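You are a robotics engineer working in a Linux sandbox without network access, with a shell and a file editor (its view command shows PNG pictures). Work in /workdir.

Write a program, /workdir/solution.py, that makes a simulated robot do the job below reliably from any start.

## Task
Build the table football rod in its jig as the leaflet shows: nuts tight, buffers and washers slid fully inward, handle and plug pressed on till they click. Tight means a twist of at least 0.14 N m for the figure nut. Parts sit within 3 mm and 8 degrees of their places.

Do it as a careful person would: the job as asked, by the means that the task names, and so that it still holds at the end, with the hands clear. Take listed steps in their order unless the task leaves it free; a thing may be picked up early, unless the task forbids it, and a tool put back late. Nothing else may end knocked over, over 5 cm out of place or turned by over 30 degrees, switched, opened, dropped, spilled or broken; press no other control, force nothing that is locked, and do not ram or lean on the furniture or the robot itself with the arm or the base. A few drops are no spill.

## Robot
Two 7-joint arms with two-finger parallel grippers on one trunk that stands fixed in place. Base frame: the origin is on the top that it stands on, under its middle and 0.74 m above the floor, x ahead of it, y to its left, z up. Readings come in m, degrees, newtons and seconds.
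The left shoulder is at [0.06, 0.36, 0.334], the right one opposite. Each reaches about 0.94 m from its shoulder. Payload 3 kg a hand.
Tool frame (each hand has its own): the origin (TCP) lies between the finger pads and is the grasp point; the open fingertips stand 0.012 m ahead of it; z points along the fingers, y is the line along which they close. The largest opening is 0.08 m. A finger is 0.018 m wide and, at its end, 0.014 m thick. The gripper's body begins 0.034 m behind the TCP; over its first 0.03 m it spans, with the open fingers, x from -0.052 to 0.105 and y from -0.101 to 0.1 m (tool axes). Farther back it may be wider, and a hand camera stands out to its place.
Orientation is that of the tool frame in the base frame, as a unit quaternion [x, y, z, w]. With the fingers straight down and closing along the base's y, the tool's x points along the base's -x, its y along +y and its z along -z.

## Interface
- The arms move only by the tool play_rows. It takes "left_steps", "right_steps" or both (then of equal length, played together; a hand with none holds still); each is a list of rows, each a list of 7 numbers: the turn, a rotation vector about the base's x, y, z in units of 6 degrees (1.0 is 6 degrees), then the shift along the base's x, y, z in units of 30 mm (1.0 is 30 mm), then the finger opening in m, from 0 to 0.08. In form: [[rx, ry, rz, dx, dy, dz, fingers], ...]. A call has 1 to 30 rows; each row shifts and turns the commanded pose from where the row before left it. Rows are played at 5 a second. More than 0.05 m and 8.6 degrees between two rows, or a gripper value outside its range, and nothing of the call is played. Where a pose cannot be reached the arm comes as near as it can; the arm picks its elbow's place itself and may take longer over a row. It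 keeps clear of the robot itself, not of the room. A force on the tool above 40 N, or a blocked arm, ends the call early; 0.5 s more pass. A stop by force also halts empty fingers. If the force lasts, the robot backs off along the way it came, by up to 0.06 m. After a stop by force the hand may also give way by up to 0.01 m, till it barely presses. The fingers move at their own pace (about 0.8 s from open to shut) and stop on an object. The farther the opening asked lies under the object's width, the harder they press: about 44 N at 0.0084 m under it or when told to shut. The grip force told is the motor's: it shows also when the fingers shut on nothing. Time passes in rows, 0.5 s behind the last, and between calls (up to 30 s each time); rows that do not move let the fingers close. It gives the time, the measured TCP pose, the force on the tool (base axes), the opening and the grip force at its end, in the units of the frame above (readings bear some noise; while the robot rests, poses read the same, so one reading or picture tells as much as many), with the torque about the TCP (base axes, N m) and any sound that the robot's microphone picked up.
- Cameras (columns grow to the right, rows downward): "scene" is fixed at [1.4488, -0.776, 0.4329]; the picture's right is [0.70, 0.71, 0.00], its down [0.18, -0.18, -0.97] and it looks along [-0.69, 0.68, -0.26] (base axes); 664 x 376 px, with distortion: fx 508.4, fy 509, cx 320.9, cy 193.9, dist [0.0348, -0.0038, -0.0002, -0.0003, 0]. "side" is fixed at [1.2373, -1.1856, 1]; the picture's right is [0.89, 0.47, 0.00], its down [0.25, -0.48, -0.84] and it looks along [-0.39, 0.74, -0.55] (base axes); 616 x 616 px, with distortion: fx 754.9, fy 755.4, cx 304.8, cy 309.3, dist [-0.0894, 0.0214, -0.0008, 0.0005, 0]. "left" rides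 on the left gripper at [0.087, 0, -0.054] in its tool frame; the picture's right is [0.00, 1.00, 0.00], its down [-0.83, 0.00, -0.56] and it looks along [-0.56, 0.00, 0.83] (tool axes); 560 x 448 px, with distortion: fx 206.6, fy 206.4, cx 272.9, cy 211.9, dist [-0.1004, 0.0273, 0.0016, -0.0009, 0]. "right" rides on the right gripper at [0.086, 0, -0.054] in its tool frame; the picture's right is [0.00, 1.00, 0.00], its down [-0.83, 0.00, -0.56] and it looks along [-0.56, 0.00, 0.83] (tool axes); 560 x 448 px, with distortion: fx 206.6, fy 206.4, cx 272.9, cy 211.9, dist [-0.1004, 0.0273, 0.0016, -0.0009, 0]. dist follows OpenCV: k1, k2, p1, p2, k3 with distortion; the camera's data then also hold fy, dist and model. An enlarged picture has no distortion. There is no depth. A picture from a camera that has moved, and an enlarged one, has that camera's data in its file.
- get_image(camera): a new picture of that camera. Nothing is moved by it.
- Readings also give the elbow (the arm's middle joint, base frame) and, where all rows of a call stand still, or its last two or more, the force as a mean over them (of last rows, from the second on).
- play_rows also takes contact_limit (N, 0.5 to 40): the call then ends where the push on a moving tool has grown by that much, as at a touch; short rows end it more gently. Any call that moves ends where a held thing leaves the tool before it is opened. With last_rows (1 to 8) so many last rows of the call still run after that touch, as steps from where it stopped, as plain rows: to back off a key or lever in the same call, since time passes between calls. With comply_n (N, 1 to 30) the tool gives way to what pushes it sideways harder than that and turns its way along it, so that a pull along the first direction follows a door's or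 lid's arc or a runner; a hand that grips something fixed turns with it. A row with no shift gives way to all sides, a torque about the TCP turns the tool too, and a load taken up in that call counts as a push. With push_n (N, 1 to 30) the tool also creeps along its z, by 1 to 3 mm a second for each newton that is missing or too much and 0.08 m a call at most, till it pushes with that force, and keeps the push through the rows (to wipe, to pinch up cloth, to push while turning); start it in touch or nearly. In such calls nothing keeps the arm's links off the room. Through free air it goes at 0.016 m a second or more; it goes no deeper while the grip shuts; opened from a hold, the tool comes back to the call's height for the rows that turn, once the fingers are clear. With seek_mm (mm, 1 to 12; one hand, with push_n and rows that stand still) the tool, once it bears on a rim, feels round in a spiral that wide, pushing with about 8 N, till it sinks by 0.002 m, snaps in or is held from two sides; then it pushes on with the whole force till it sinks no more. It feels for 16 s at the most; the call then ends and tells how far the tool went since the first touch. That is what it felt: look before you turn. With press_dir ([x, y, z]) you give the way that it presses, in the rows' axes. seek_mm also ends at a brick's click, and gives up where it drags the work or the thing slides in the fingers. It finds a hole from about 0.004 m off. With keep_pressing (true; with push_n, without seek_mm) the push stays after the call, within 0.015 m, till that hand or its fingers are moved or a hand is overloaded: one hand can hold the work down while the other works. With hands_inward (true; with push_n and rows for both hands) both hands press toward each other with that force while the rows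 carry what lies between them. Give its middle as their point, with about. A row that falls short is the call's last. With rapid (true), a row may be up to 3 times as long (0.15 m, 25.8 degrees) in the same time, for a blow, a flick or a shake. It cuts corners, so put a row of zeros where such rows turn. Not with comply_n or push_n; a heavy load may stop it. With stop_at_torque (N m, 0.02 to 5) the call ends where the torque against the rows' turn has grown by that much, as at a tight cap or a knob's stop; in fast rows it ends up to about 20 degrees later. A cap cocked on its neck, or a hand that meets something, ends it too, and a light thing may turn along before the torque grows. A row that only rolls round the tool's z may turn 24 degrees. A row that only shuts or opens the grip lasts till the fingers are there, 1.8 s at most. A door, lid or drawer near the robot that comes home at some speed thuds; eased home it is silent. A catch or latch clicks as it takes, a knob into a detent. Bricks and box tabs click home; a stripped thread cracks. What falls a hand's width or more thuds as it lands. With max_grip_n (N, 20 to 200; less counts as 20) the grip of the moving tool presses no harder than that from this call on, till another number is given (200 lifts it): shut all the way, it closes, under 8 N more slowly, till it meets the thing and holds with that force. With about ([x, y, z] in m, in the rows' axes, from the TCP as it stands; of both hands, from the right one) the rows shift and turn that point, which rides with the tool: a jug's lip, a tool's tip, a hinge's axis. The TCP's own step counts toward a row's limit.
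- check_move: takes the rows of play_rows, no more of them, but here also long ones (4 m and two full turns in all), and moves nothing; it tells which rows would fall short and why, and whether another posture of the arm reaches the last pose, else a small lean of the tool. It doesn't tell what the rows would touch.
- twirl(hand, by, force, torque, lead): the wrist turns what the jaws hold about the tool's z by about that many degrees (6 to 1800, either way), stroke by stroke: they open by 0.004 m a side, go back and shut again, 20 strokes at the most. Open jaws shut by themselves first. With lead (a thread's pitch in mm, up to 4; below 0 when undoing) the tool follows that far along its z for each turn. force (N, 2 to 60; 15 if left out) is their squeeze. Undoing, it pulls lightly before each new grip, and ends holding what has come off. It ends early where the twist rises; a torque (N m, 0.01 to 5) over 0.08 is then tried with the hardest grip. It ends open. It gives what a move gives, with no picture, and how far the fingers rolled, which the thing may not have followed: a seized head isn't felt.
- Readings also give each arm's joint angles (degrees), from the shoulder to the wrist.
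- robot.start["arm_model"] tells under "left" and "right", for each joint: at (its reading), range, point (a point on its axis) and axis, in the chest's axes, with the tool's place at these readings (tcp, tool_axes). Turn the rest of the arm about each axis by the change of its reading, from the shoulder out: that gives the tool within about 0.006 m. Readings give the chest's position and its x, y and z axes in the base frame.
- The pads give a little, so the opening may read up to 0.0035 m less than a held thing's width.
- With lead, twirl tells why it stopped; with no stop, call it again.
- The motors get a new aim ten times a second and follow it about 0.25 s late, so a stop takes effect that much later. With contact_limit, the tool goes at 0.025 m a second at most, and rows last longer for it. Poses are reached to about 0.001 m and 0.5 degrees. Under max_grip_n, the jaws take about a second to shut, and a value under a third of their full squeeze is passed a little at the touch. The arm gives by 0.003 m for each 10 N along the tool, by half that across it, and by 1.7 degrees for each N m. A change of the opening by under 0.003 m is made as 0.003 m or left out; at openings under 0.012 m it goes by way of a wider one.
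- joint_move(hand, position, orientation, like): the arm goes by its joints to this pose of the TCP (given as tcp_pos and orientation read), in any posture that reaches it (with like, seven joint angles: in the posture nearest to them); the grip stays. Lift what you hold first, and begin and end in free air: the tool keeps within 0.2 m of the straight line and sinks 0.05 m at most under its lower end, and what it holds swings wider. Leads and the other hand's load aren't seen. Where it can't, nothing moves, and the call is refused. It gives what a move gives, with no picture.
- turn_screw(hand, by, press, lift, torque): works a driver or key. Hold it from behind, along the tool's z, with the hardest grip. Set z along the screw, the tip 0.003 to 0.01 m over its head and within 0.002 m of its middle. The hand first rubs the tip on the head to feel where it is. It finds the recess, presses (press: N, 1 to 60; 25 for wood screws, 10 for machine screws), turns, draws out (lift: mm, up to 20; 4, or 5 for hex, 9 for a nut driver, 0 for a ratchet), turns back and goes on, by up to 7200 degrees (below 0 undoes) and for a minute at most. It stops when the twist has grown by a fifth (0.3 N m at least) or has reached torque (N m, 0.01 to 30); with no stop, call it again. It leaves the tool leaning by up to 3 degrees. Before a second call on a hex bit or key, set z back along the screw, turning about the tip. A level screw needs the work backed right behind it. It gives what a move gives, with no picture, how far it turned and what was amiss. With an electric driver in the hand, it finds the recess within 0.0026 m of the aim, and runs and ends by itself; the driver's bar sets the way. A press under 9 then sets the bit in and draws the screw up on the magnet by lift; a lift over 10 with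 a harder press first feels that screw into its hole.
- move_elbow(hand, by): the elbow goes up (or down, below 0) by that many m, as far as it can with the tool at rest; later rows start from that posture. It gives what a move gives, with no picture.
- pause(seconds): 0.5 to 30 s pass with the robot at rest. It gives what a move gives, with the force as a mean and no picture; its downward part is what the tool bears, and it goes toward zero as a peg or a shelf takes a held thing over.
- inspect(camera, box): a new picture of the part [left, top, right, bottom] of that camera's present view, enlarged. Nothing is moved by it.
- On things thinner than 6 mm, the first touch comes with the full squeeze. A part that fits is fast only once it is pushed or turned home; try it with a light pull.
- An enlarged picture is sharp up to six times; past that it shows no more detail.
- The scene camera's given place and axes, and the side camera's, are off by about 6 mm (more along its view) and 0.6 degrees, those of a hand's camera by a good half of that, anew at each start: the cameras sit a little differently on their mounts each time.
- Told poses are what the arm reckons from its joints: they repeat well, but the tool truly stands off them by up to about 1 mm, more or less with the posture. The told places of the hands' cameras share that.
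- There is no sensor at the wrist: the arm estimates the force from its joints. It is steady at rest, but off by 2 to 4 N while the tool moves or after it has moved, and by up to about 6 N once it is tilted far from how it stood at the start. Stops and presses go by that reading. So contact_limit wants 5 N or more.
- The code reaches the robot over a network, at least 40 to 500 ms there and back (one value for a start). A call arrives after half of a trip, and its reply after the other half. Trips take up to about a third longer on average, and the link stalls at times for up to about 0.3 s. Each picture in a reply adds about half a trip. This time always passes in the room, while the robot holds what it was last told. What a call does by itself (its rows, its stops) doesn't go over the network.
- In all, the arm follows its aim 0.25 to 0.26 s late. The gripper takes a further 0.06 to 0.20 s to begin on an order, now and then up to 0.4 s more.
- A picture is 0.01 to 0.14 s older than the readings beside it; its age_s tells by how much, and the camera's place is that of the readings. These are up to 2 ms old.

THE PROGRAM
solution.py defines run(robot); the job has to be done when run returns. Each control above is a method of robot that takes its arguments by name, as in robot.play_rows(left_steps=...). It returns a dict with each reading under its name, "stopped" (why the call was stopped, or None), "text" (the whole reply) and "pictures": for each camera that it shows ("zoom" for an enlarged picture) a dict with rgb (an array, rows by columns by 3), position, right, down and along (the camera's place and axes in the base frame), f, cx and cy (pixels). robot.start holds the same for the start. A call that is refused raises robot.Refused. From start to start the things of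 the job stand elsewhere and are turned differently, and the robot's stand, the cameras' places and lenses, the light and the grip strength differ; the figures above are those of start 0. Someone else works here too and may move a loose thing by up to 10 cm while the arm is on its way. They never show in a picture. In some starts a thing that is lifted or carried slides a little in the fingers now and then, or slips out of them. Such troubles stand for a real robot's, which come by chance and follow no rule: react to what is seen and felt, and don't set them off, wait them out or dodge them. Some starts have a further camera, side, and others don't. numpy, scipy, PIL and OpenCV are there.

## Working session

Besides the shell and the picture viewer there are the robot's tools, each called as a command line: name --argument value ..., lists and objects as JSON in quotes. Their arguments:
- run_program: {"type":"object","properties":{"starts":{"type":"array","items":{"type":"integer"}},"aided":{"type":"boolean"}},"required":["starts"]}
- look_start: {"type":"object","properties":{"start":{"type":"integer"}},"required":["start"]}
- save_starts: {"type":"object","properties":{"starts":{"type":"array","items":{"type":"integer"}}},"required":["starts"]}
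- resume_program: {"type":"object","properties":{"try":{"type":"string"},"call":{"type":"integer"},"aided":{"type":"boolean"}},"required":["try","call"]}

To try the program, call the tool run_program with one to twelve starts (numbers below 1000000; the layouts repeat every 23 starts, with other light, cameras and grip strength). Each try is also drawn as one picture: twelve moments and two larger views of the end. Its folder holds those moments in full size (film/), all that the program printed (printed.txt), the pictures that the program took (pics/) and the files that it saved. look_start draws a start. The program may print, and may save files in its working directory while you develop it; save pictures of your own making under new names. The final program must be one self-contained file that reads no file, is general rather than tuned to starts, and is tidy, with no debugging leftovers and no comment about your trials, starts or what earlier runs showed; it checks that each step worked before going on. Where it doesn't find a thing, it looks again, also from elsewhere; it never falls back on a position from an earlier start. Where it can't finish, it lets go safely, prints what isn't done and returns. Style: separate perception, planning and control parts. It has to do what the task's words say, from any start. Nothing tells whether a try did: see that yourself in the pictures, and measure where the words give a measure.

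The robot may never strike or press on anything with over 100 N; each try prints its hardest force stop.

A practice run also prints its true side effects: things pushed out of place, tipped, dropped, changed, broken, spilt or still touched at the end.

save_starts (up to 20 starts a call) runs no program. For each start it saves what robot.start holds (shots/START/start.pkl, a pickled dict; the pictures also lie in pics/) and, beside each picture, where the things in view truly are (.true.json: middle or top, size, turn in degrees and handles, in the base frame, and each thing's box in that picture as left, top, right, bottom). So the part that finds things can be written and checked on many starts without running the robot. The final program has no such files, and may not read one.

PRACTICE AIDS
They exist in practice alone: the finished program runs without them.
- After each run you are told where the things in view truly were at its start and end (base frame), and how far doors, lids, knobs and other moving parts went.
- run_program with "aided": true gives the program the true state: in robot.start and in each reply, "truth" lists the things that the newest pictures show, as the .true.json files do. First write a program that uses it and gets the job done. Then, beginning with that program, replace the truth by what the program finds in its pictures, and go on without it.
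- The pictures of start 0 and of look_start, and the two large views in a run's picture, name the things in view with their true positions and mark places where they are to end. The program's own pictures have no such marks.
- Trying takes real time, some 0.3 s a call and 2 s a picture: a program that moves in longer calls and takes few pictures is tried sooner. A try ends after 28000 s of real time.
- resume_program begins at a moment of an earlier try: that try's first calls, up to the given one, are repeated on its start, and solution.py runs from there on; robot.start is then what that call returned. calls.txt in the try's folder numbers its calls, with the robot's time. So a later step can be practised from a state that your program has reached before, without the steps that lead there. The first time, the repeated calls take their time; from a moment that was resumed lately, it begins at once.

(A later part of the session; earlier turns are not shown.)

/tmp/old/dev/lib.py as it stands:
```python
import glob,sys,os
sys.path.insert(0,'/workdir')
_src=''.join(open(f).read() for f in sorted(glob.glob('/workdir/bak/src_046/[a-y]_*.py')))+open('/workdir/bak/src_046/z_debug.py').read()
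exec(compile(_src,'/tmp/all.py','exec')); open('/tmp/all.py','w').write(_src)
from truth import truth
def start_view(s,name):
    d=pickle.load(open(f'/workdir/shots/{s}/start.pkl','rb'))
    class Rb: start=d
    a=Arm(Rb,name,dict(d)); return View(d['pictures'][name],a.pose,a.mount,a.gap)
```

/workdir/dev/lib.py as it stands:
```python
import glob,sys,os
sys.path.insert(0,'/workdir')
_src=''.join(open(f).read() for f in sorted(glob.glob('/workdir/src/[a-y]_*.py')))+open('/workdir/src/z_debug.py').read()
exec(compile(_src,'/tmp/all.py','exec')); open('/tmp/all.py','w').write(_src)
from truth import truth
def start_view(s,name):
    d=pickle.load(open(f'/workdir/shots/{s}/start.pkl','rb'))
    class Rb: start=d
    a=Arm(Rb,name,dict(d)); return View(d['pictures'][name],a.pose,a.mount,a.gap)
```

```bash
cd /workdir && sed -n 400,650p src/e_task.py; cat dev/inject3.py
```

```text
    # ---- figures and rod ----

    def make_way(self):
        """Moves aside the fronts that could not be gripped any more once the rod and the figures lie in the jig."""
        bench = self.bench
        for _ in range(15):
            relief = bench.relief_with_figures(bench.all_of(FRONT, BACK))
            hindered = [part for part in bench.all_of(FRONT) if not way_in(
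                relief, self.arm_at(part.pose), fitting_grips(FRONT), part.pose, bench.seat(1))]
            if not self.set_aside(hindered):
                return

    def check_seated(self, arm, shape):
        """Checks the figure half that was put in last. If it does not sit, it counts as a loose part again."""
        part, seen = self.bench.fitted.pop(), None
        with contextlib.suppress(Trouble):
            seen = Part(part.kind, self.measure(arm, shape, part.pose, UNSEATED))
        if not part.is_seated_as(seen):
            seen = self.look_closer(part)
        if not part.is_seated_as(seen):
            self.bench.add_found(seen)
            raise Trouble(f"the {part.kind.name} does not sit in its place")
        self.bench.fitted.append(part)

    def fit_back(self, k):
        bench = self.bench
        if k == 2:
            self.make_way()
        arm = self.fetch(BACK, bench.seat(k))
        self.look_down(arm, tool_yaw(bench.seat(k) @ inverse(arm.load.pose)), origin(bench.seat(k)))
        seat = self.measure(arm, NEST, bench.nests[k].pose, IN_JIG) @ SEAT_IN_NEST
        self.insert(arm, raised(seat, 7 * MM), DOWN, 7.5 * MM, 1.2 * MM)
        self.leave(arm, BACK, seat)
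        self.check_seated(arm, BACK)

    def fit_front(self, k):
        bench = self.bench
        arm = self.fetch(FRONT, bench.seat(k))
        self.look_down(arm, tool_yaw(bench.seat(k) @ inverse(arm.load.pose)), origin(bench.seat(k)))
        seat = self.measure(arm, BACK, bench.seat(k), IN_JIG, covers=[Part(ROD_PIECE, bench.seat(k))])
        self.insert(arm, raised(seat, STUD_TIP), DOWN, 7 * MM, 0.8 * MM)
        arm.feel(self.tool_for(arm, raised(seat, -0.5 * MM)), 2 * MM, TOUCH)
        self.leave(arm, FRONT, seat)
        self.check_seated(arm, FIGURE)

    def see_hole(self, arm, guess):
        mouth = cross_hole(arm.close_up(apply(guess, box((-14, 14), (-14, 14), (6, 7)))), guess)
        if mouth is None:
            raise Trouble("a hole of the rod does not show")
        return mouth

    def take_rod(self):
        """Grips the rod with both hands, each so that its camera looks down on an outer hole."""
        bench, grip = self.bench, GRIPS[ROD]
        part = self.loose_parts(ROD)[0]
        rod = levelled(part.pose @ inverse(BAND_FROM_MIDDLE_HOLE))

        def tools(height):
            return {arm: [tool_down(apply(rod, (0, arm.side * (NEST_PITCH + 76 * MM), 3 * MM + height)),
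                                    heading(rod) + 90 * arm.side)] for arm in self.arms}

        for arm, (tool,) in tools(40 * MM).items():
            arm.opening = 30 * MM
            arm.travel(at_height(tool, 0.16), 0.16)
        move(tools(40 * MM))
        mouths = [self.see_hole(arm, rod @ shift(y=arm.side * NEST_PITCH)) for arm in self.arms]
        if abs(length(mouths[1] - mouths[0]) - 2 * NEST_PITCH) > 3 * MM:
            raise Trouble("the rod's holes do not show where they belong")
        rod = at_height(through(*mouths), rod[2, 3])
        move(tools(25 * MM), NEAR, settle=0)
        if play(rows_along(tools(0), 3 * MM, 2), contact_limit=TOUCH + 2):
            raise Trouble("the fingers met something on the way to the rod")
        for arm in self.arms:
            arm.opening = grip.width - grip.squeeze
        play({arm: arm.still_rows(3) for arm in self.arms})
        if not all(arm.holds(grip) for arm in self.arms):
            raise Trouble("the fingers missed the rod")
        bench.loose.remove(part)
        for arm in self.arms:
            arm.load = Load(ROD, inverse(arm.pose) @ rod, grip, rod)
        move(tools(20 * MM), NEAR, settle=0)

    def look_at_rod(self):
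        """Renews the held rod's pose from the places of the two holes; returns it."""
        if not all(arm.holds(arm.load.grip) for arm in self.arms):
            raise Trouble("the rod has slipped out of the fingers")
        known = self.right.pose @ self.right.load.pose
        rod = through(*(apply(arm.pose, (0, 0, 3 * MM)) for arm in self.arms))
        offset = apply(inverse(rod), origin(known))[1]
        rod = rod @ shift(y=offset) @ turn(y=rotation_vector(inverse(rod) @ known)[1])
        holes = [rod @ shift(y=arm.side * NEST_PITCH) for arm in self.arms]
        misses = [apply(inverse(hole), self.see_hole(arm, hole)) for arm, hole in zip(self.arms, holes)]
        aside = np.mean(misses, axis=0)[0]
        roll = rotation_vector(inverse(through(*map(origin, holes))) @ rod)[1] + np.degrees(np.arctan(aside / (6.8 * MM)))
        rod = through(*(apply(hole, (x - aside, y, 0)) for hole, (x, y, _) in zip(holes, misses))) @ turn(y=roll)
        for arm in self.arms:
            arm.load.pose = inverse(arm.pose) @ rod
        return rod

    def fit_rod(self):
        bench = self.bench

        def holding(rod):
            return {arm: [rod @ inverse(arm.load.pose)] for arm in self.arms}

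        self.make_way()
        self.take_rod()
        seat, hover = bench.seat(1), STUD_TIP + 12 * MM
        move(holding(at_height(self.right.load.taken, seat[2, 3] + hover + 6 * MM)), 2 * NEAR, settle=0)
        move(holding(raised(seat, hover + 6 * MM)), 2 * NEAR)
        for aside in search_pattern(DOWN, 0.7 * MM):
            for _ in range(4):
                rod = self.look_at_rod()
                seat = through(*(origin(self.measure(arm, BACK, bench.seat(1 + arm.side), IN_JIG, covers=[
                    Part(ROD_PIECE, rod @ shift(y=arm.side * NEST_PITCH))])) for arm in self.arms))
                miss = difference(rod, moved(raised(seat, hover), aside))
                if length(miss[:2]) < 0.5 * MM and abs(miss[2]) < 2 * MM and abs(miss[4]) < 2 and abs(miss[5]) < 0.15:
                    break
                move(holding(moved(raised(seat, hover), aside)), NEAR)
            if not play(rows_along(holding(moved(raised(seat, 20 * MM), aside)), CREEP, 2), contact_limit=TOUCH + 1):
                play(rows_along(holding(raised(seat, -0.5 * MM)), 2 * MM, 2), contact_limit=TOUCH + 1)
                if all((arm.pose @ arm.load.pose)[2, 3] < seat[2, 3] + 2.5 * MM for arm in self.arms):
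                    self.let_rod_go()
                    bench.fitted.append(Part(ROD, seat @ BAND_FROM_MIDDLE_HOLE))
                    return
            move(holding(moved(raised(seat, hover), aside)), 2 * MM)
        raise Trouble("the rod does not go over the studs")

    # ---- nuts ----

    def put_nut_on(self, k):
        bench = self.bench
        arm = self.fetch(NUT, bench.seat(k), keyed=False)
        yaw = -90 * arm.side
        self.look_down(arm, yaw, origin(bench.seat(k)))
        seat = self.measure(arm, FIGURE, bench.seat(k), IN_JIG)
        entry = shift(*origin(seat)) @ shift(z=STUD_TIP) @ turn(z=heading(arm.pose @ arm.load.pose))
        self.insert(arm, entry, DOWN, 4.7 * MM, 0.8 * MM)
        bench.fitted.append(Part(NUT, raised(seat, HALF_THICKNESS)))
        arm.let_go(arm.load.grip.width)

    def tighten(self, k):
        """Turns the nut down till it sits on the figure and the twist has reached the torque twice in a row."""
        bench, grip = self.bench, GRIPS[NUT]
        seat = shift(*origin(bench.seat(k))) @ shift(z=HALF_THICKNESS)
        arm = self.use(min(self.arms, key=lambda arm: length(origin(arm.aim) - origin(seat))))
        nut, tight, slips = raised(seat, 4 * MM), 0, 0
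        if length(origin(arm.aim) - origin(nut)) > 25 * MM:
            arm.opening = grip.width + 12 * MM
            arm.travel(tool_down(origin(nut) + (0, 0, 25 * MM), -90 * arm.side), bench.clear_height)
        for _ in range(10):
            nut = self.measure(arm, NUT, nut, ON_STUD)
            left = nut[2, 3] - seat[2, 3]
            if tight >= 2 and left < (0.3 + 0.35 * tight) * MM:
                arm.move(raised(arm.aim, 30 * MM), pace=2 * NEAR)
                return
            arm.move(tool_down(origin(nut) + (0, 0, 15.5 * MM), tool_yaw(arm.aim)), pace=2 * MM)
            reached = arm.twirl(360 * max(left, 0) / THREAD_PITCH + 240, NUT_TORQUES[0 if slips < 2 else 1])
            tight, slips = tight + 1 if reached else 0, slips + (not reached and left < 0.4 * MM)
        raise Trouble("the nut does not get tight")

    # ---- what goes on the rod's ends ----

    def rod_end(self, arm):
        """The pose of the rod's end on the arm's side, with y outward."""
        bench, side = self.bench, arm.side
        figure = origin(self.locate(arm, FIGURE, bench.seat(1 + side)))
        end = bench.outward(side, ROD_ENDS[side])
        if side < 0:
            return moved(end, figure - origin(bench.seat(0)))
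        band = origin(self.locate(arm, ROD, bench.seat(1) @ BAND_FROM_MIDDLE_HOLE))
        return moved(through(figure, band), (figure - band) / 2) @ shift(y=ROD_ENDS[side] - NEST_PITCH)

    def put_ring_on(self, kind, side):
        arm, seat = self.arm_at(shift(y=side)), self.bench.ring_seat(kind, side)
        end = self.rod_end(arm)
        self.fetch(kind, end, arm, keyed=False)
        if arm.load.pose[0, 1] < 0:
            arm.load.pose, arm.load.taken = (pose @ turn(z=180) for pose in (arm.load.pose, arm.load.taken))
        self.insert(arm, end @ shift(y=HALF_LENGTHS[kind]), -end[:3, 1], 8 * MM, 1.2 * MM)
        overhang = -apply(inverse(arm.load.pose), FINGER_POINTS)[:, 1].min() - HALF_LENGTHS[kind]
        stand_off = max(0, overhang + 1.3 * MM)
        goal = end @ shift(y=apply(inverse(end), origin(seat))[1] + stand_off)
        arm.feel(self.tool_for(arm, goal), NEAR, TOUCH + 2)
        self.leave(arm, kind, arm.pose @ arm.load.pose)

    def slide_in(self, kind, side):
        """Pushes a ring inward, with the fingers astride the rod, till it is seen at its seat."""
        arm, seat = self.arm_at(shift(y=side)), self.bench.ring_seat(kind, side)
        ring = next(part for part in self.bench.fitted if part.kind is kind and side * part.pose[1, 3] > 0)
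        for pushes in range(4):
            guess = seat @ shift(y=apply(inverse(seat), origin(ring.pose))[1], z=-0.6 * MM)
            self.look_down(arm, -90 * side, origin(guess))
            ring.pose = self.measure(arm, kind, guess, ON_ROD, 8 * MM, [Part(ROD_PIECE, guess)])
            across, short, _ = apply(inverse(seat), origin(ring.pose))
            if short < (1.1 + 0.3 * pushes) * MM:
                return
            self.get_behind(arm, seat @ shift(across, short + HALF_LENGTHS[kind]), 18 * MM)
            arm.feel(moved(arm.aim, -(short + 5 * MM) * seat[:3, 1]), 2 * MM, TOUCH)
            arm.move(moved(arm.aim, 4 * MM * seat[:3, 1]), pace=2 * MM, settle=0)
            arm.move(raised(arm.aim, 30 * MM), pace=NEAR, settle=0)
            ring.pose = seat
        raise Trouble(f"the {kind.name} does not slide fully in")

    def put_handle_on(self):
        arm = self.left
        end = self.rod_end(arm)
        entry, way = end @ shift(y=HALF_LENGTHS[HANDLE]), -end[:3, 1]
        self.fetch(HANDLE, entry, arm)
        self.insert(arm, entry, way, 8 * MM, 1.2 * MM)
        arm.feel(self.tool_for(arm, moved(entry, (HANDLE_BORE - 2 * MM) * way)), 2 * MM, TOUCH + 2)
        self.press_in_grip(arm, way)

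    def put_plug_in(self):
        arm = self.left
        handle = next(part for part in self.bench.fitted if part.kind is HANDLE)
        handle.pose = self.locate(arm, HANDLE, handle.pose)
        entry, way = handle.pose @ shift(y=HALF_LENGTHS[HANDLE] + SPIGOT), -handle.pose[:3, 1]
        self.fetch(PLUG, entry, arm)
        self.insert(arm, entry, way, 6 * MM, 1.2 * MM)
        self.press_in_grip(arm, way)

    def press_in_grip(self, arm, way):
        """Presses the held part home, as hard as a grip can be trusted to, and lets go of it."""
        arm.press(way, 16 * MM, 16)
        pose = arm.pose @ arm.load.pose
        self.leave(arm, arm.load.kind, self.bench.outward(1, apply(inverse(self.bench.seat(1)), origin(pose))[1]))

    def press_home(self, kind):
        """Unless the part has clicked in the grip, pushes on its end with the shut fingers till it does."""
        arm = self.left
        part = next(part for part in self.bench.fitted if part.kind is kind)
        if not arm.clicked:
            part.pose = self.locate(arm, kind, part.pose)
            self.get_behind(arm, part.pose @ shift(y=kind.points[:, 1].max()), 0.0)
            arm.feel(moved(arm.aim, -4 * MM * part.pose[:3, 1]), CREEP, TOUCH)
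            clicked = arm.press(-part.pose[:3, 1], 26 * MM, 32)
            arm.move(moved(arm.aim, 6 * MM * part.pose[:3, 1]), pace=2 * MM)
            arm.move(raised(arm.aim, 35 * MM), pace=2 * NEAR)
            if not clicked:
                raise Trouble(f"the {kind.name} has not clicked")


def run(robot):
    Job(robot).do()
def run(robot):
    global play
    job = make_job(robot)
    rng = np.random.default_rng(int(abs(origin(job.left.mount)[0]) * 1e7) + CALLS["n"])
    _fetch, _play, _feel = Worker.fetch, play, Arm.feel; done = set()
    def fetch(self, kind, seat, arm=None, keyed=True):
        DBG["drop"] = None
        arm = _fetch(self, kind, seat, arm, keyed)
        key = len(self.bench.fitted)
        if key not in done and rng.uniform() < P.get(kind, 0):
            done.add(key); n = length((origin(seat) - origin(arm.aim))[:2]) / CARRY
            DBG["drop"] = int(rng.integers(int(3 + LATE * n), int(n + 8)))
        return arm
    def feel(self, *a):
        DBG["drop"] = None; return _feel(self, *a)
    def play(rows, **k):
        arm = next(iter(rows)); n = DBG.get("drop")
        if n is None or not arm.load: return _play(rows, **k)
        if n >= len(rows[arm]): DBG["drop"] -= len(rows[arm]); return _play(rows, **k)
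        DBG["drop"] = None; R = [list(r) for r in rows[arm][:n + 3]]; o = arm.load.grip.width + 8 * MM
        for r in R[n:]: r[6] = o
        _play({arm: R + [[0] * 6 + [o]] * 4}); arm.lose_aim(); arm.opening = o
        raise Trouble(f"DROP at {(origin(arm.pose) * 1e3).round()}")
    Worker.fetch, Arm.feel = fetch, feel
    job.do()
```

```bash
cd /workdir && cat src/z_debug.py | head -160; cat dev/views.py; cat dev/lg.sh; cat dev/rs.sh
```

```text
# ---- development only ----
import pickle, time, traceback
np.set_printoptions(suppress=True, precision=2, linewidth=200)
DBG = {"n": 0}
import builtins
def print(*a, **k):
    s = " ".join(map(str, a))
    if "Counting" in globals() and CALLS["n"]:
        open("log.txt", "a").write(s + "\n")
        if s.startswith((" ", "==", "jig", "rod 3")): return
        s = s[:130]
    builtins.print(s, **k)
def p6(T): return np.r_[origin(T) * 1e3, Rotation.from_matrix(T[:3, :3]).as_euler("xyz", degrees=True)]
def d6(a, b):
    d = difference(a, b); return np.r_[d[:3] * 1e3, d[3:]]
def save_view(v, tag):
    DBG["n"] += 1
    ok, png = cv2.imencode(".png", v.rgb)
    pickle.dump(dict(png=png, f=v.focal[0], fy=v.focal[1], cx=v.middle[0], cy=v.middle[1], dist=v.dist, tool=v.tool, mount=v.mount, gap=v.gap), open(f"v{DBG['n']:03d}_{tag}.pkl", "wb"))
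def load_view(f):
    d = pickle.load(open(f, "rb")); d["rgb"] = cv2.imdecode(d["png"], 1); return View(d, d["tool"], d["mount"], d["gap"])
def overlay(v, shape, to_camera):
    im = v.rgb[:, :, ::-1].copy()
    for h in v.hand_outlines(): cv2.polylines(im, [np.round(np.clip(h, -3000, 3000)).astype(np.int32)], True, (255, 200, 0), 1)
    for cue, P, N in outline(v, shape, to_camera):
        q = v.pixels(apply(to_camera, P)); o, ok = find_edges(v.cue(cue), q, N, 3)
        for a, g in zip(q, ok & (abs(o) < 1.5)): cv2.circle(im, tuple(np.round(a * 16).astype(int)), 14, (0, 255, 0) if g else (255, 0, 255), -1, cv2.LINE_AA, 4)
    return cv2.resize(im, (560, 448))
_align = align
def align(views, shape, place, spread, search, *a):
    x, shares = _align(views, shape, place, spread, search, *a)
    DBG["share"] = shares
    if DBG.get("draw", True):
        T = [overlay(v, shape, place(x, k)) for k, v in enumerate(views)]
        DBG["f"] = DBG.get("f", 0) + 1
        cv2.putText(T[0], f"fit{DBG['f']} " + " ".join(f"{s:.2f}" for s in shares), (4, 30), 0, .6, (0, 255, 255), 2)
        if len(T) > 3:
            T += [T[0] * 0] * (-len(T) % 3); im = np.vstack([np.hstack(T[i:i + 3]) for i in range(0, len(T), 3)])
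        else: im = np.hstack(T)
        cv2.imwrite(f"fit{DBG['f']:03d}.jpg", im)
    DBG["x"] = x
    return x, shares
_pic, _close = Arm.picture, Arm.close_up
def _p(self):
    v = _pic(self); save_view(v, self.name + "_full"); return v
def _c(self, *a, **k):
    v = _close(self, *a, **k); save_view(v, self.name + "_zoom"); return v
Arm.picture, Arm.close_up = _p, _c
def show(arm, tag=""):
    r = arm.readings; h = arm.name
    print(tag, h, "t", r["t"], origin(arm.pose) * 1e3, "err", d6(arm.pose, arm.aim), "F", arm.force, "T", r[h + "_ft_torque"], "gap", arm.gap, r[h + "_finger_force"], "STOP" if r["stopped"] else "")
import base64, zlib, copy
KINDS = {k.name: k for k in list(globals().values()) if isinstance(k, Kind)}
def _flat(o, memo):
    if isinstance(o, Kind): return ("@kind", o.name)
    if isinstance(o, type): return None
    if isinstance(o, Counting): return ("@robot",)
    if type(o).__name__ in ("Job", "Arm", "Bench", "Part", "Load", "Grip"):
        if id(o) in memo: return ("@ref", id(o))
        memo[id(o)] = 1
        return ("@obj", type(o).__name__, id(o), {k: _flat(v, memo) for k, v in vars(o).items() if k not in ("readings", "lens")})
    if isinstance(o, list): return ("@list", [_flat(v, memo) for v in o])
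    if isinstance(o, dict): return ("@dict", [(_flat(k, memo), _flat(v, memo)) for k, v in o.items()])
    if isinstance(o, tuple): return ("@tuple", [_flat(v, memo) for v in o])
    return o
def _unflat(o, memo, robot):
    if not isinstance(o, tuple): return o
    U = lambda v: _unflat(v, memo, robot)
    if o[0] == "@kind": return KINDS[o[1]]
    if o[0] == "@robot": return robot
    if o[0] == "@ref": return memo[o[1]]
    if o[0] == "@list": return [U(v) for v in o[1]]
    if o[0] == "@tuple": return tuple(U(v) for v in o[1])
    if o[0] == "@dict": return {U(k): U(v) for k, v in o[1]}
    x = memo[o[2]] = object.__new__(globals()[o[1]])
    for k, v in o[3].items(): setattr(x, k, U(v))
    return x
def checkpoint(job, tag, quiet=False):
    st = dict(job=_flat(job, {}), lens=[({k: v for k, v in a.lens.items() if k != "rgb"}, a.lens["rgb"].shape) for a in job.arms],
              readings={k: v for k, v in job.left.readings.items() if k not in ("pictures", "truth", "arm_model")}, n=CALLS["n"], step=tag, dbg={k: DBG.get(k, 0) for k in "nf"})
    open(f"ck_{CALLS['n']}.txt", "w").write(base64.b64encode(zlib.compress(pickle.dumps(st))).decode())
    print(f"== {tag} (call {CALLS['n']} t {job.left.readings['t']} v{DBG['n']} fit{DBG.get('f', 0)})")
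CALLS = {"n": 0}
class Counting:
    def __init__(self, robot): self._r = robot; self.start = robot.start; self.Refused = robot.Refused
    def __getattr__(self, k):
        f = getattr(self._r, k)
        def g(*a, **kw):
            CALLS["n"] += 1; r = f(*a, **kw)
            if "left_joint angles" in r: open("joints.txt", "a").write(f"{CALLS['n']} {k} {r['t']} " + " ".join(f"{h[0].upper()} {np.round(r[h + '_joint angles']).astype(int)} {np.round(np.array(r[h + '_tcp_pos']) * 1e3).astype(int)} e{np.round(np.array(r[h + '_elbow']) * 1e3).astype(int)}" for h in ("right", "left")) + "\n")
            if k not in ("get_image", "inspect") or "heard" in r["text"]:
                extra = [l for l in r["text"].split("\n") if l.strip() and not l.startswith(("left_", "right_", "left joints", "right joints", "chest", "t:", "stops so far"))]
                if extra and DBG.get("say", True): print(f"   [{CALLS['n']} {k} t={r.get('t')}]", " | ".join(extra).replace("the commanded pose now lies on the row's line, as far along as the tool got", "").replace("the force on the tool changed by as much as was asked", "touch")[:300])
                if "heard" in r["text"] and not DBG.get("hk"): DBG["hk"] = 1; print("   keys", {k: v for k, v in r.items() if "hear" in k or "sound" in k})
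            return r
        return g
def make_job(robot):
    robot = Counting(robot)
    if "STATE" not in globals(): return Job(robot)
    st = pickle.loads(zlib.decompress(base64.b64decode(STATE)))
    job = _unflat(st["job"], {}, robot)
    for a, (lens, shape) in zip(job.arms, st["lens"]): a.lens, a.readings = dict(lens, rgb=np.zeros(shape, np.uint8)), st["readings"]
    job.setbacks = (Trouble, robot.Refused, cv2.error, ValueError, LookupError)
    CALLS["n"] = st["n"]; DBG["from"] = st["step"]; DBG.update(st["dbg"])
    return job
_steps, _attempt = Job.steps, Job.attempt
def steps_(self):
    L = _steps(self); names = [s[0] for s in L]
    return L[names.index(DBG.get("from", names[0])):names.index(DBG["to"]) + 1 if "to" in DBG else None]
def attempt_(self, name, *a, **k):
    checkpoint(self, name); r = _attempt(self, name, *a, **k)
    if name == "finding the parts": tell(self)
    return r
Job.steps, Job.attempt = steps_, attempt_
def logged(cls, name, fmt):
    f = getattr(cls, name)
    def g(self, *a, **k):
        r = f(self, *a, **k); print("   " + fmt(self, r, *a)); return r
    setattr(cls, name, g)
logged(Worker, "measure", lambda j, r, arm, kind, guess, *a: f"measure {kind.name} {p6(r)} d {d6(r, guess)} share {min(DBG['share']):.2f} fit{DBG['f']}")
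logged(Worker, "look_at_load", lambda j, r, arm: f"load {p6(r)} held {p6(arm.load.pose)} gap {arm.gap*1e3:.1f} F {arm.force} share {min(DBG['share']):.2f} fit{DBG['f']}")
logged(Job, "look_at_rod", lambda j, r: f"rod {p6(r)} v{DBG['n']}")
logged(Job, "rod_end", lambda j, r, arm: f"rod end {p6(r)}")
logged(Arm, "feel", lambda a, r, goal, *x: f"feel {a.name} at {origin(a.pose)*1e3} short {(origin(goal)-origin(a.pose))*1e3} F {a.force} {'STOP' if r else ''}")
logged(Arm, "press", lambda a, r, *x: f"press at {origin(a.pose)*1e3} F {a.force} clicked {r}")
logged(Worker, "lay_down", lambda j, r, arm, place: f"laid down at {None if place is None else p6(place)}")
logged(Worker, "look_closer", lambda j, r, seen: f"closer {seen.kind.name} {p6(seen.pose)} -> {r and p6(r.pose)} {DBG.get('astray')} v{DBG['n']} fit{DBG['f']}")
logged(Worker, "confirm", lambda j, r, arm, part: f"confirm {part.kind.name} {p6(part.pose)} {r} share {min(DBG['share']):.2f} fit{DBG['f']}")
logged(Worker, "take", lambda j, r, arm, *a: "not taken" if not r else f"took {arm.load.kind.name} {arm.load.grip.point} slant {arm.load.grip.slant} tool {p6(arm.aim)} lean {lean(arm.aim):.0f} held {p6(arm.load.pose)} gap {arm.gap*1e3:.1f}")
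_astray = found_astray
def found_astray(views, seen, *a):
    DBG["draw"] = False; t0 = time.process_time(); p = _astray(views, seen, *a); DBG["draw"] = True; q = p or seen
    DBG["astray"] = f"share {fit_pose(views, q.kind.shape, q.pose, [1e-4] * 3 + [.01] * 3, 0)[1]:.2f} {time.process_time() - t0:.1f}s"
    return p
def tell(job):
    print("jig", p6(job.bench.jig)); print("  " + "; ".join(f"{p.kind.name[-6:]} {p.pose[0,3]*1e3:.1f},{p.pose[1,3]*1e3:.1f},{heading(p.pose):.0f}" + (f" t{tilt(p.pose):.0f}" if tilt(p.pose) > 3 else "") for p in job.bench.loose))

_recover = Worker.recover
def recover_(self):
    _recover(self)
    if self.bench: tell(self)
Worker.recover = recover_
_print = print
def print(*a, **k):
    _print(*a, **k)
    if __import__("sys").exc_info()[0] and not str(a[0]).startswith(" "): _print("   " + traceback.format_exc(limit=-3).replace("\n", "\n   "))
_rec = recognised
def recognised(view, seen, mat, least):
    DBG["draw"] = False; p = _rec(view, seen, mat, least); DBG["draw"] = True
    q = p or seen; sh = fit_pose([view], [*q.kind.shape, *q.kind.stand], q.pose, [1e-4] * 3 + [.01] * 3, 0)[1]
    if p is None or sh < .7: print("  candidate", seen.kind.name, p6(seen.pose)[:2], "->", p and p.kind.name, round(sh, 2), "fit", DBG["f"])
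    return p
# views.py run cols width names... : montage of saved views / fits into m.png
import sys; sys.path.insert(0,'/workdir/dev')
from lib import *
R=sorted(glob.glob('/workdir/runs/'+sys.argv[1].replace('_','_start')+('' if '_' in sys.argv[1] else '*')))[0]; cols,w=int(sys.argv[2]),int(sys.argv[3]); h=w*4//5; ims=[]
for n in sys.argv[4:]:
    f=sorted(glob.glob(f'{R}/{n}*'))[0]
    im=load_view(f).rgb[:,:,::-1] if f.endswith('pkl') else cv2.imread(f)
    im=cv2.resize(im,(w,h),interpolation=cv2.INTER_AREA if im.shape[1]>w else cv2.INTER_CUBIC); cv2.putText(im,n,(4,h-6),0,.45,(0,255,255),1); ims.append(im)
ims+=[ims[0]*0]*(-len(ims)%cols)
cv2.imwrite('/workdir/m.png',np.vstack([np.hstack(ims[i:i+cols]) for i in range(0,len(ims),cols)]))
#!/bin/bash
# lg.sh run pattern nlines
grep -v "^ *File\|^   *[~^]\|Traceback\|^ *$\|^       \|run_path\|-> None" runs/${1/_/_start}/log.txt | grep -m1 -A${3:-30} -- "$2" | cut -c1-${4:-210}
#!/bin/bash
# rs.sh main run ck [upto]
cd /workdir; ./build.sh dev/$1.py runs/${2/_/_start}/ck_$3.txt; [ -n "$4" ] && echo "UPTO='$4'" >> solution.py; tail -1 runs/${2/_/_start}/calls.txt
```

```bash
cd /workdir && cat runs/047_start146/printed.txt | cut -c1-200 | tail -40; ls runs/047_start146 | head -30; grep -n -i "nut" runs/047_start146/log.txt | cut -c1-170 | sed -n 1,200p | tail -120
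```

```text
== finding the jig (call 0 t 0.0 v0 fit0)
figure back 1: DROP at [ 534. -155.  110.]
figure back 2: DROP at [535.  -5. 110.]
figure back 3: the figure front is not where it was expected
figure front 1: DROP at [ 527. -155.  109.]
nut 1: DROP at [455. -76. 110.]
nut 1: no nut can be gripped
tightening nut 1: the nut does not get tight
tightening nut 1: the nut does not get tight
tightening nut 1: the nut does not get tight
tightening nut 1: the nut does not get tight
tightening nut 1: the nut does not get tight
tightening nut 1: the nut does not get tight
Not done: tightening nut 1, nut 2, tightening nut 2
calls.txt
ck_0.txt
ck_132.txt
ck_214.txt
ck_284.txt
ck_314.txt
ck_376.txt
ck_399.txt
ck_41.txt
ck_419.txt
ck_586.txt
ck_70.txt
film
film.png
fit001.jpg
fit002.jpg
fit003.jpg
fit004.jpg
fit005.jpg
fit006.jpg
fit007.jpg
fit008.jpg
fit009.jpg
fit010.jpg
fit011.jpg
fit012.jpg
fit013.jpg
fit014.jpg
fit015.jpg
fit016.jpg
171:== nut 1 (call 419 t 701.1 v191 fit150)
172:   closer nut [660.4   11.43   8.2   -0.    -0.    -0.75] -> [660.49   9.22   8.2   -0.    -0.01  -1.05] share 0.65 6.5s v194 fit152
173:   confirm nut [659.84  10.98   8.22   0.01  -0.   -11.82] False share 0.65 fit152
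175:   confirm nut [659.69  11.17   8.22   0.    -0.   -12.37] False share 0.68 fit153
177:   confirm nut [660.04  11.08   8.24   0.01  -0.   -11.29] True share 0.67 fit154
179:   took nut (0, 0, 5) slant (0, 0) tool [ 660.06   11.07   37.77  180.      0.01 -101.29] lean 0 held [  0.    0.   14.5 180.    0.  -90. ] gap 19.6
180:nut 1: DROP at [455. -76. 110.]
192:  candidate nut [426.62 -71.46] -> None 0.17 fit 164
193:   closer nut [428.67 -91.31   8.19   0.     0.     0.  ] -> None share 0.00 6.4s v211 fit166
194:   closer nut [467.5   -3.42   8.19   0.     0.     0.  ] -> None share 0.11 5.8s v213 fit167
195:   closer nut [426.62 -71.46   8.19   0.     0.     0.  ] -> None share 0.06 6.1s v215 fit168
196:   closer nut [429.71 143.56  18.69  90.     0.    90.  ] -> None share 0.03 6.9s v217 fit169
197:   closer nut [455.14 -75.8   33.19   0.    -0.16  -0.08] -> [429.02 -74.99  23.17  24.95  10.64   3.57] share 0.58 6.6s v219 fit170
199:  handle 651.6,428.4,-0; plug 596.4,79.5,0 t3; nut 660.8,109.2,0; buffer 582.3,443.5,-0; washer 579.5,373.7,-0; buffer 651.8,-314.4,0; nut 660.6,62.1,2; washer 579.0,
200:nut 1: no nut can be gripped
202:     File "solution.py", line 1867, in put_nut_on
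203:       arm = self.fetch(NUT, bench.seat(k), keyed=False)
208:   <run_path>.Trouble: no nut can be gripped
213:  candidate nut [429.02 -74.99] -> None 0.22 fit 181
214:  candidate nut [424.58 -69.41] -> None 0.11 fit 183
216:   closer nut [423.68 -83.56  18.69  90.     0.    82.5 ] -> None share 0.01 6.6s v238 fit186
217:   closer nut [ 431.72 -151.88   18.69   90.      0.     90.  ] -> None share 0.00 7.6s v240 fit187
218:   closer nut [424.58 -69.41   8.19   0.     0.     0.  ] -> None share 0.04 7.2s v242 fit188
219:   closer nut [465.88  -7.15  18.69  90.     0.     0.  ] -> None share 0.00 6.9s v244 fit189
220:   closer nut [455.14 -75.8   33.19   0.    -0.16  -0.08] -> [430.28 -77.34  20.69  -2.45   0.51  92.62] share 0.89 6.4s v246 fit190
222:  handle 651.7,427.9,-0; plug 596.1,79.4,0; nut 660.4,109.0,-0; buffer 582.5,443.2,-0; washer 579.7,373.6,-0; buffer 651.6,-314.1,0; nut 660.2,62.7,4; washer 578.7,-3
223:   confirm nut [431.   -77.41  20.68  -2.44   0.51  94.54] True share 0.68 fit191
225:   took nut (0, 0, 5) slant (0, -22) tool [ 428.5   -72.55   50.62 -179.44   24.44 -175.23] lean 24 held [   4.67    0.06   14.28 -158.      0.     90.  ] gap 18.9
228:   confirm nut [368.73 -24.07   8.23  -0.02  -0.01  77.72] True share 0.81 fit193
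230:   closer nut [368.73 -24.07   8.23  -0.02  -0.01  77.72] -> [366.74 -23.78   8.26  -0.02  -0.01  78.41] share 0.93 6.8s v252 fit195
231:   confirm nut [367.5  -23.6    8.26  -0.03  -0.01  87.42] False share 0.93 fit195
233:   confirm nut [367.88 -23.36   8.27  -0.02  -0.01  65.62] False share 0.58 fit196
235:   confirm nut [365.85 -23.81   8.29  -0.01  -0.01  75.37] False share 0.63 fit197
237:   confirm nut [367.57 -23.6    8.33  -0.02  -0.02  77.66] True share 0.77 fit198
239:   took nut (0, 0, 5) slant (0, 0) tool [ 367.6   -23.59   37.81 -180.      0.02 -147.34] lean 0 held [  0.    0.   14.5 180.   -0.  135. ] gap 19.6
245:== tightening nut 1 (call 586 t 1063.9 v258 fit211)
246:   measure nut [ 454.94 -155.5    69.04    0.16    0.01    0.02] d [ 0.07 -0.33 -3.15  0.16  0.01  0.02] share 0.72 fit212
248:   measure nut [ 455.01 -155.28   68.95    0.13    0.02    0.  ] d [ 0.07  0.22 -0.09 -0.04  0.01 -0.02] share 0.67 fit213
250:   measure nut [ 453.78 -156.09   69.11   -0.01   -0.19    0.01] d [-1.23 -0.82  0.16 -0.13 -0.21  0.01] share 0.90 fit214
252:   measure nut [ 454.26 -155.53   69.28   -0.13    0.14    0.01] d [ 0.48  0.56  0.17 -0.12  0.33 -0.  ] share 0.89 fit215
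254:   measure nut [ 453.66 -155.07   68.93   -0.07   -0.03    0.01] d [-0.6   0.46 -0.35  0.05 -0.17  0.01] share 0.88 fit216
256:   measure nut [ 453.61 -154.93   69.01   -0.08   -0.01    0.  ] d [-0.05  0.14  0.09 -0.01  0.02 -0.01] share 0.63 fit217
258:   measure nut [ 454.08 -155.64   69.27    0.07    0.1     0.05] d [ 0.47 -0.72  0.26  0.15  0.11  0.04] share 0.93 fit218
260:   measure nut [ 454.27 -155.78   69.23   -0.01    0.1     0.04] d [ 0.19 -0.13 -0.04 -0.08 -0.   -0.01] share 0.89 fit219
262:   measure nut [ 454.87 -155.64   69.14   -0.08    0.1     0.01] d [ 0.6   0.13 -0.1  -0.08  0.   -0.04] share 0.92 fit220
264:   measure nut [ 454.87 -155.84   69.32   -0.07    0.07    0.01] d [-0.01 -0.2   0.18  0.01 -0.03  0.  ] share 0.84 fit221
266:tightening nut 1: the nut does not get tight
272:       raise Trouble("the nut does not get tight")
273:   <run_path>.Trouble: the nut does not get tight
277:  handle 651.6,427.8,-0; plug 596.3,79.5,-2; nut 660.9,109.1,-0; buffer 582.3,443.1,-0; washer 579.7,373.3,-0; buffer 651.1,-314.9,0; nut 660.2,61.3,1; washer 578.5,-
278:   measure nut [ 454.38 -155.88   69.1     0.25   -0.12    0.04] d [-0.49 -0.72 -3.09  0.25 -0.12  0.04] share 0.89 fit232
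280:   measure nut [ 454.13 -156.1    68.94    0.18   -0.16    0.04] d [-0.25 -0.22 -0.16 -0.07 -0.04  0.01] share 0.88 fit233
282:   measure nut [ 454.37 -155.9    69.18    0.1    -0.08    0.12] d [ 0.24  0.2   0.23 -0.08  0.08  0.08] share 0.85 fit234
284:   measure nut [ 454.32 -156.19   69.14    0.06   -0.12    0.16] d [-0.05 -0.29 -0.04 -0.03 -0.04  0.04] share 0.84 fit235
286:   measure nut [ 455.01 -156.34   69.2     0.08    0.11    0.19] d [ 0.69 -0.15  0.07  0.02  0.22  0.03] share 0.94 fit236
288:   measure nut [ 455.66 -155.86   69.28   -0.07    0.25    0.22] d [ 0.65  0.49  0.07 -0.15  0.14  0.03] share 0.90 fit237
290:   measure nut [ 455.19 -156.19   68.99    0.13    0.14    0.22] d [-0.47 -0.33 -0.29  0.2  -0.1  -0.  ] share 0.90 fit238
292:   measure nut [ 455.12 -155.89   69.13    0.08    0.03    0.23] d [-0.08  0.3   0.14 -0.05 -0.12  0.01] share 0.75 fit239
294:   measure nut [ 455.41 -156.26   69.14    0.16    0.19    0.25] d [ 0.29 -0.37  0.01  0.08  0.16  0.02] share 0.92 fit240
296:   measure nut [ 455.03 -156.27   69.1     0.04    0.18    0.23] d [-0.38 -0.01 -0.05 -0.12 -0.01 -0.01] share 0.91 fit241
298:tightening nut 1: the nut does not get tight
304:       raise Trouble("the nut does not get tight")
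305:   <run_path>.Trouble: the nut does not get tight
309:  handle 651.1,428.0,-0; plug 596.1,79.5,-2 t3; nut 660.6,109.2,-1; buffer 581.8,443.2,-0; washer 579.6,373.4,-0; buffer 650.9,-314.4,0; nut 660.4,62.2,2; washer 578.
310:   measure nut [ 454.65 -155.91   68.99    0.3    -0.03    0.  ] d [-0.22 -0.75 -3.2   0.3  -0.03  0.  ] share 0.86 fit252
312:   measure nut [ 454.55 -155.77   69.13    0.31   -0.05    0.04] d [-0.09  0.14  0.14  0.01 -0.02  0.03] share 0.85 fit253
314:   measure nut [ 455.07 -155.7    69.15    0.15   -0.04    0.01] d [ 0.51  0.07  0.02 -0.16  0.01 -0.03] share 0.82 fit254
316:   measure nut [ 454.75 -155.72   69.07   -0.     -0.08   -0.01] d [-0.32 -0.02 -0.08 -0.15 -0.04 -0.01] share 0.91 fit255
318:   measure nut [ 455.04 -156.43   68.98    0.07    0.06   -0.06] d [ 0.29 -0.71 -0.09  0.07  0.15 -0.05] share 0.93 fit256
320:   measure nut [ 455.08 -155.73   69.09   -0.03   -0.04   -0.1 ] d [ 0.03  0.69  0.11 -0.1  -0.1  -0.04] share 0.71 fit257
322:   measure nut [ 455.23 -156.21   69.02    0.14   -0.03   -0.1 ] d [ 0.15 -0.48 -0.08  0.17  0.01  0.  ] share 0.90 fit258
324:   measure nut [ 455.71 -155.99   69.2     0.15    0.1    -0.09] d [0.48 0.22 0.19 0.01 0.13 0.01] share 0.73 fit259
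326:   measure nut [ 455.2  -155.76   68.79    0.26   -0.19   -0.07] d [-0.51  0.23 -0.41  0.11 -0.3   0.02] share 0.80 fit260
328:   measure nut [ 455.61 -156.19   68.94    0.23   -0.01   -0.05] d [ 0.41 -0.43  0.15 -0.03  0.19  0.01] share 0.95 fit261
330:tightening nut 1: the nut does not get tight
336:       raise Trouble("the nut does not get tight")
337:   <run_path>.Trouble: the nut does not get tight
344:  handle 651.6,427.6,-0; plug 596.5,79.1,-2; nut 661.1,108.8,-1; buffer 582.2,442.7,0; washer 580.3,373.0,-0; buffer 651.5,-314.6,0; nut 660.9,61.8,0; washer 579.6,-3
345:   measure nut [ 456.11 -155.48   69.37    0.13   -0.01    0.04] d [ 1.24 -0.32 -2.82  0.13 -0.01  0.04] share 0.82 fit275
347:   measure nut [ 455.25 -155.12   68.83    0.12   -0.04    0.1 ] d [-0.86  0.36 -0.53 -0.01 -0.04  0.05] share 0.95 fit276
349:   measure nut [ 455.86 -155.52   69.      0.15    0.1     0.06] d [ 0.61 -0.41  0.16  0.03  0.15 -0.03] share 0.94 fit277
351:   measure nut [ 455.57 -155.43   68.99    0.04   -0.08    0.05] d [-0.29  0.1  -0.01 -0.11 -0.18 -0.01] share 0.76 fit278
353:   measure nut [ 455.71 -155.77   69.18    0.09    0.05    0.  ] d [ 0.14 -0.34  0.19  0.05  0.13 -0.05] share 0.93 fit279
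355:   measure nut [ 455.74 -156.02   69.12    0.03    0.11   -0.01] d [ 0.04 -0.26 -0.06 -0.06  0.06 -0.01] share 0.84 fit280
357:   measure nut [ 455.82 -155.87   68.91    0.08    0.06   -0.04] d [ 0.08  0.16 -0.21  0.04 -0.05 -0.03] share 0.84 fit281
359:   measure nut [ 455.92 -155.51   69.18    0.04    0.01   -0.03] d [ 0.1   0.36  0.27 -0.04 -0.05  0.01] share 0.62 fit282
361:   measure nut [ 454.64 -155.44   68.79    0.17   -0.17   -0.09] d [-1.28  0.07 -0.38  0.13 -0.19 -0.06] share 0.94 fit283
363:   measure nut [ 455.36 -155.15   69.07    0.06   -0.13   -0.16] d [ 0.71  0.29  0.28 -0.11  0.04 -0.08] share 0.91 fit284
365:tightening nut 1: the nut does not get tight
371:       raise Trouble("the nut does not get tight")
372:   <run_path>.Trouble: the nut does not get tight
376:  handle 651.4,428.1,-0; plug 596.2,79.7,-2 t3; nut 660.6,109.5,-0; buffer 581.9,443.3,-0; washer 580.2,373.5,-0; buffer 651.0,-314.7,0; nut 660.3,61.4,-0; washer 579
377:   measure nut [ 455.36 -155.52   69.2     0.14   -0.01    0.  ] d [ 0.49 -0.36 -2.99  0.14 -0.01  0.  ] share 0.85 fit295
379:   measure nut [ 454.27 -155.7    69.28    0.08   -0.02   -0.01] d [-1.09 -0.17  0.07 -0.06 -0.01 -0.01] share 0.91 fit296
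381:   measure nut [ 455.12 -155.35   69.39    0.1     0.06   -0.05] d [ 0.85  0.35  0.11  0.02  0.09 -0.04] share 0.93 fit297
383:   measure nut [ 454.37 -154.59   69.48    0.05    0.09   -0.02] d [-0.75  0.76  0.09 -0.05  0.03  0.03] share 0.89 fit298
385:   measure nut [ 453.78 -155.74   69.61    0.19    0.15    0.01] d [-0.6  -1.15  0.13  0.14  0.06  0.03] share 0.88 fit299
387:   measure nut [ 454.33 -156.12   69.34    0.25    0.33   -0.03] d [ 0.55 -0.37 -0.27  0.06  0.18 -0.04] share 0.84 fit300
389:   measure nut [ 454.95 -156.09   69.31    0.28    0.33   -0.06] d [ 0.62  0.02 -0.03  0.04 -0.   -0.03] share 0.93 fit301
391:   measure nut [ 455.21 -156.06   69.34    0.16    0.21   -0.03] d [ 0.26  0.03  0.03 -0.13 -0.12  0.03] share 0.86 fit302
393:   measure nut [ 455.53 -156.54   69.18    0.13    0.27   -0.  ] d [ 0.32 -0.48 -0.16 -0.03  0.06  0.02] share 0.91 fit303
395:   measure nut [ 455.01 -156.43   69.06    0.16    0.08   -0.06] d [-0.52  0.11 -0.12  0.03 -0.18 -0.06] share 0.87 fit304
397:tightening nut 1: the nut does not get tight
403:       raise Trouble("the nut does not get tight")
404:   <run_path>.Trouble: the nut does not get tight
408:  handle 651.9,427.0,-0; plug 596.4,78.5,-2 t3; nut 661.0,108.1,-0; buffer 582.4,442.1,-0; washer 580.8,372.3,-0; buffer 651.1,-314.7,0; nut 660.6,61.5,-0; washer 579
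409:   measure nut [ 455.35 -155.69   69.06    0.19   -0.03    0.02] d [ 0.48 -0.52 -3.13  0.19 -0.03  0.02] share 0.85 fit315
411:   measure nut [ 454.53 -155.85   68.54    0.19   -0.3    -0.03] d [-0.82 -0.16 -0.52 -0.   -0.26 -0.05] share 0.63 fit316
413:   measure nut [ 454.29 -155.9    68.79    0.06   -0.25   -0.04] d [-0.24 -0.06  0.26 -0.13  0.05 -0.01] share 0.89 fit317
415:   measure nut [ 454.73 -156.32   69.5     0.08    0.     -0.04] d [ 0.44 -0.41  0.71  0.02  0.25 -0.  ] share 0.69 fit318
417:   measure nut [ 455.38 -156.41   69.04   -0.03    0.07   -0.04] d [ 0.64 -0.09 -0.46 -0.11  0.07 -0.  ] share 0.88 fit319
419:   measure nut [ 454.99 -156.48   68.94   -0.11   -0.05   -0.01] d [-0.38 -0.07 -0.1  -0.08 -0.12  0.03] share 0.87 fit320
421:   measure nut [ 455.1  -156.46   68.82    0.04    0.04   -0.08] d [ 0.11  0.02 -0.12  0.15  0.09 -0.07] share 0.88 fit321
423:   measure nut [ 455.53 -156.2    69.      0.01    0.1    -0.05] d [ 0.43  0.26  0.18 -0.02  0.06  0.03] share 0.84 fit322
425:   measure nut [ 455.71 -156.33   69.29    0.1    -0.03   -0.11] d [ 0.18 -0.13  0.29  0.08 -0.13 -0.06] share 0.88 fit323
427:   measure nut [ 455.61 -155.66   69.29   -0.04    0.12   -0.14] d [-0.1   0.67  0.   -0.13  0.15 -0.02] share 0.89 fit324
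429:tightening nut 1: the nut does not get tight
435:       raise Trouble("the nut does not get tight")
436:   <run_path>.Trouble: the nut does not get tight
438:Not done: tightening nut 1, nut 2, tightening nut 2
```

```bash
cd /workdir && python3 dev/views.py 047_146 4 330 fit152 fit153 fit190 fit193 fit198 fit199 fit204 fit211 fit212 fit213 fit214 fit218 && sed -n 239,250p runs/047_start146/log.txt | cut -c1-260
```

```text
   took nut (0, 0, 5) slant (0, 0) tool [ 367.6   -23.59   37.81 -180.      0.02 -147.34] lean 0 held [  0.    0.   14.5 180.   -0.  135. ] gap 19.6
   measure figure [ 455.05 -154.82   54.52   -0.     -0.04   -0.08] d [ 0.18  0.34  0.33 -0.   -0.04  0.05] share 1.00 fit199
   feel right at [ 455.4 -154.8   99.1] short [-0.35 -0.02 -0.08] F [ 0.8  0.6 -0.7] 
   load [ 455.38 -155.     85.28   -0.7    -0.84  135.09] held [  0.23   0.02  13.82 179.41   0.72 135.  ] gap 19.6 F [ 0.8  0.6 -0.7] share 0.20 fit205
   feel right at [ 454.9 -154.6   87.7] short [ 0.14  0.24 -0.06] F [ 0.2 -1.   0.9] 
   load [ 454.97 -155.43   74.14    0.03    0.3   135.16] held [  0.6    0.    13.57 179.57   0.62 135.  ] gap 19.6 F [ 0.2 -1.   0.9] share 0.20 fit211
== tightening nut 1 (call 586 t 1063.9 v258 fit211)
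   measure nut [ 454.94 -155.5    69.04    0.16    0.01    0.02] d [ 0.07 -0.33 -3.15  0.16  0.01  0.02] share 0.72 fit212
   [589 twirl t=1107.4] fingers rolled: 620.0 | strokes: 5
   measure nut [ 455.01 -155.28   68.95    0.13    0.02    0.  ] d [ 0.07  0.22 -0.09 -0.04  0.01 -0.02] share 0.67 fit213
   [592 twirl t=1149.4] fingers rolled: 582.0 | strokes: 5
   measure nut [ 453.78 -156.09   69.11   -0.01   -0.19    0.01] d [-1.23 -0.82  0.16 -0.13 -0.21  0.01] share 0.90 fit214
```

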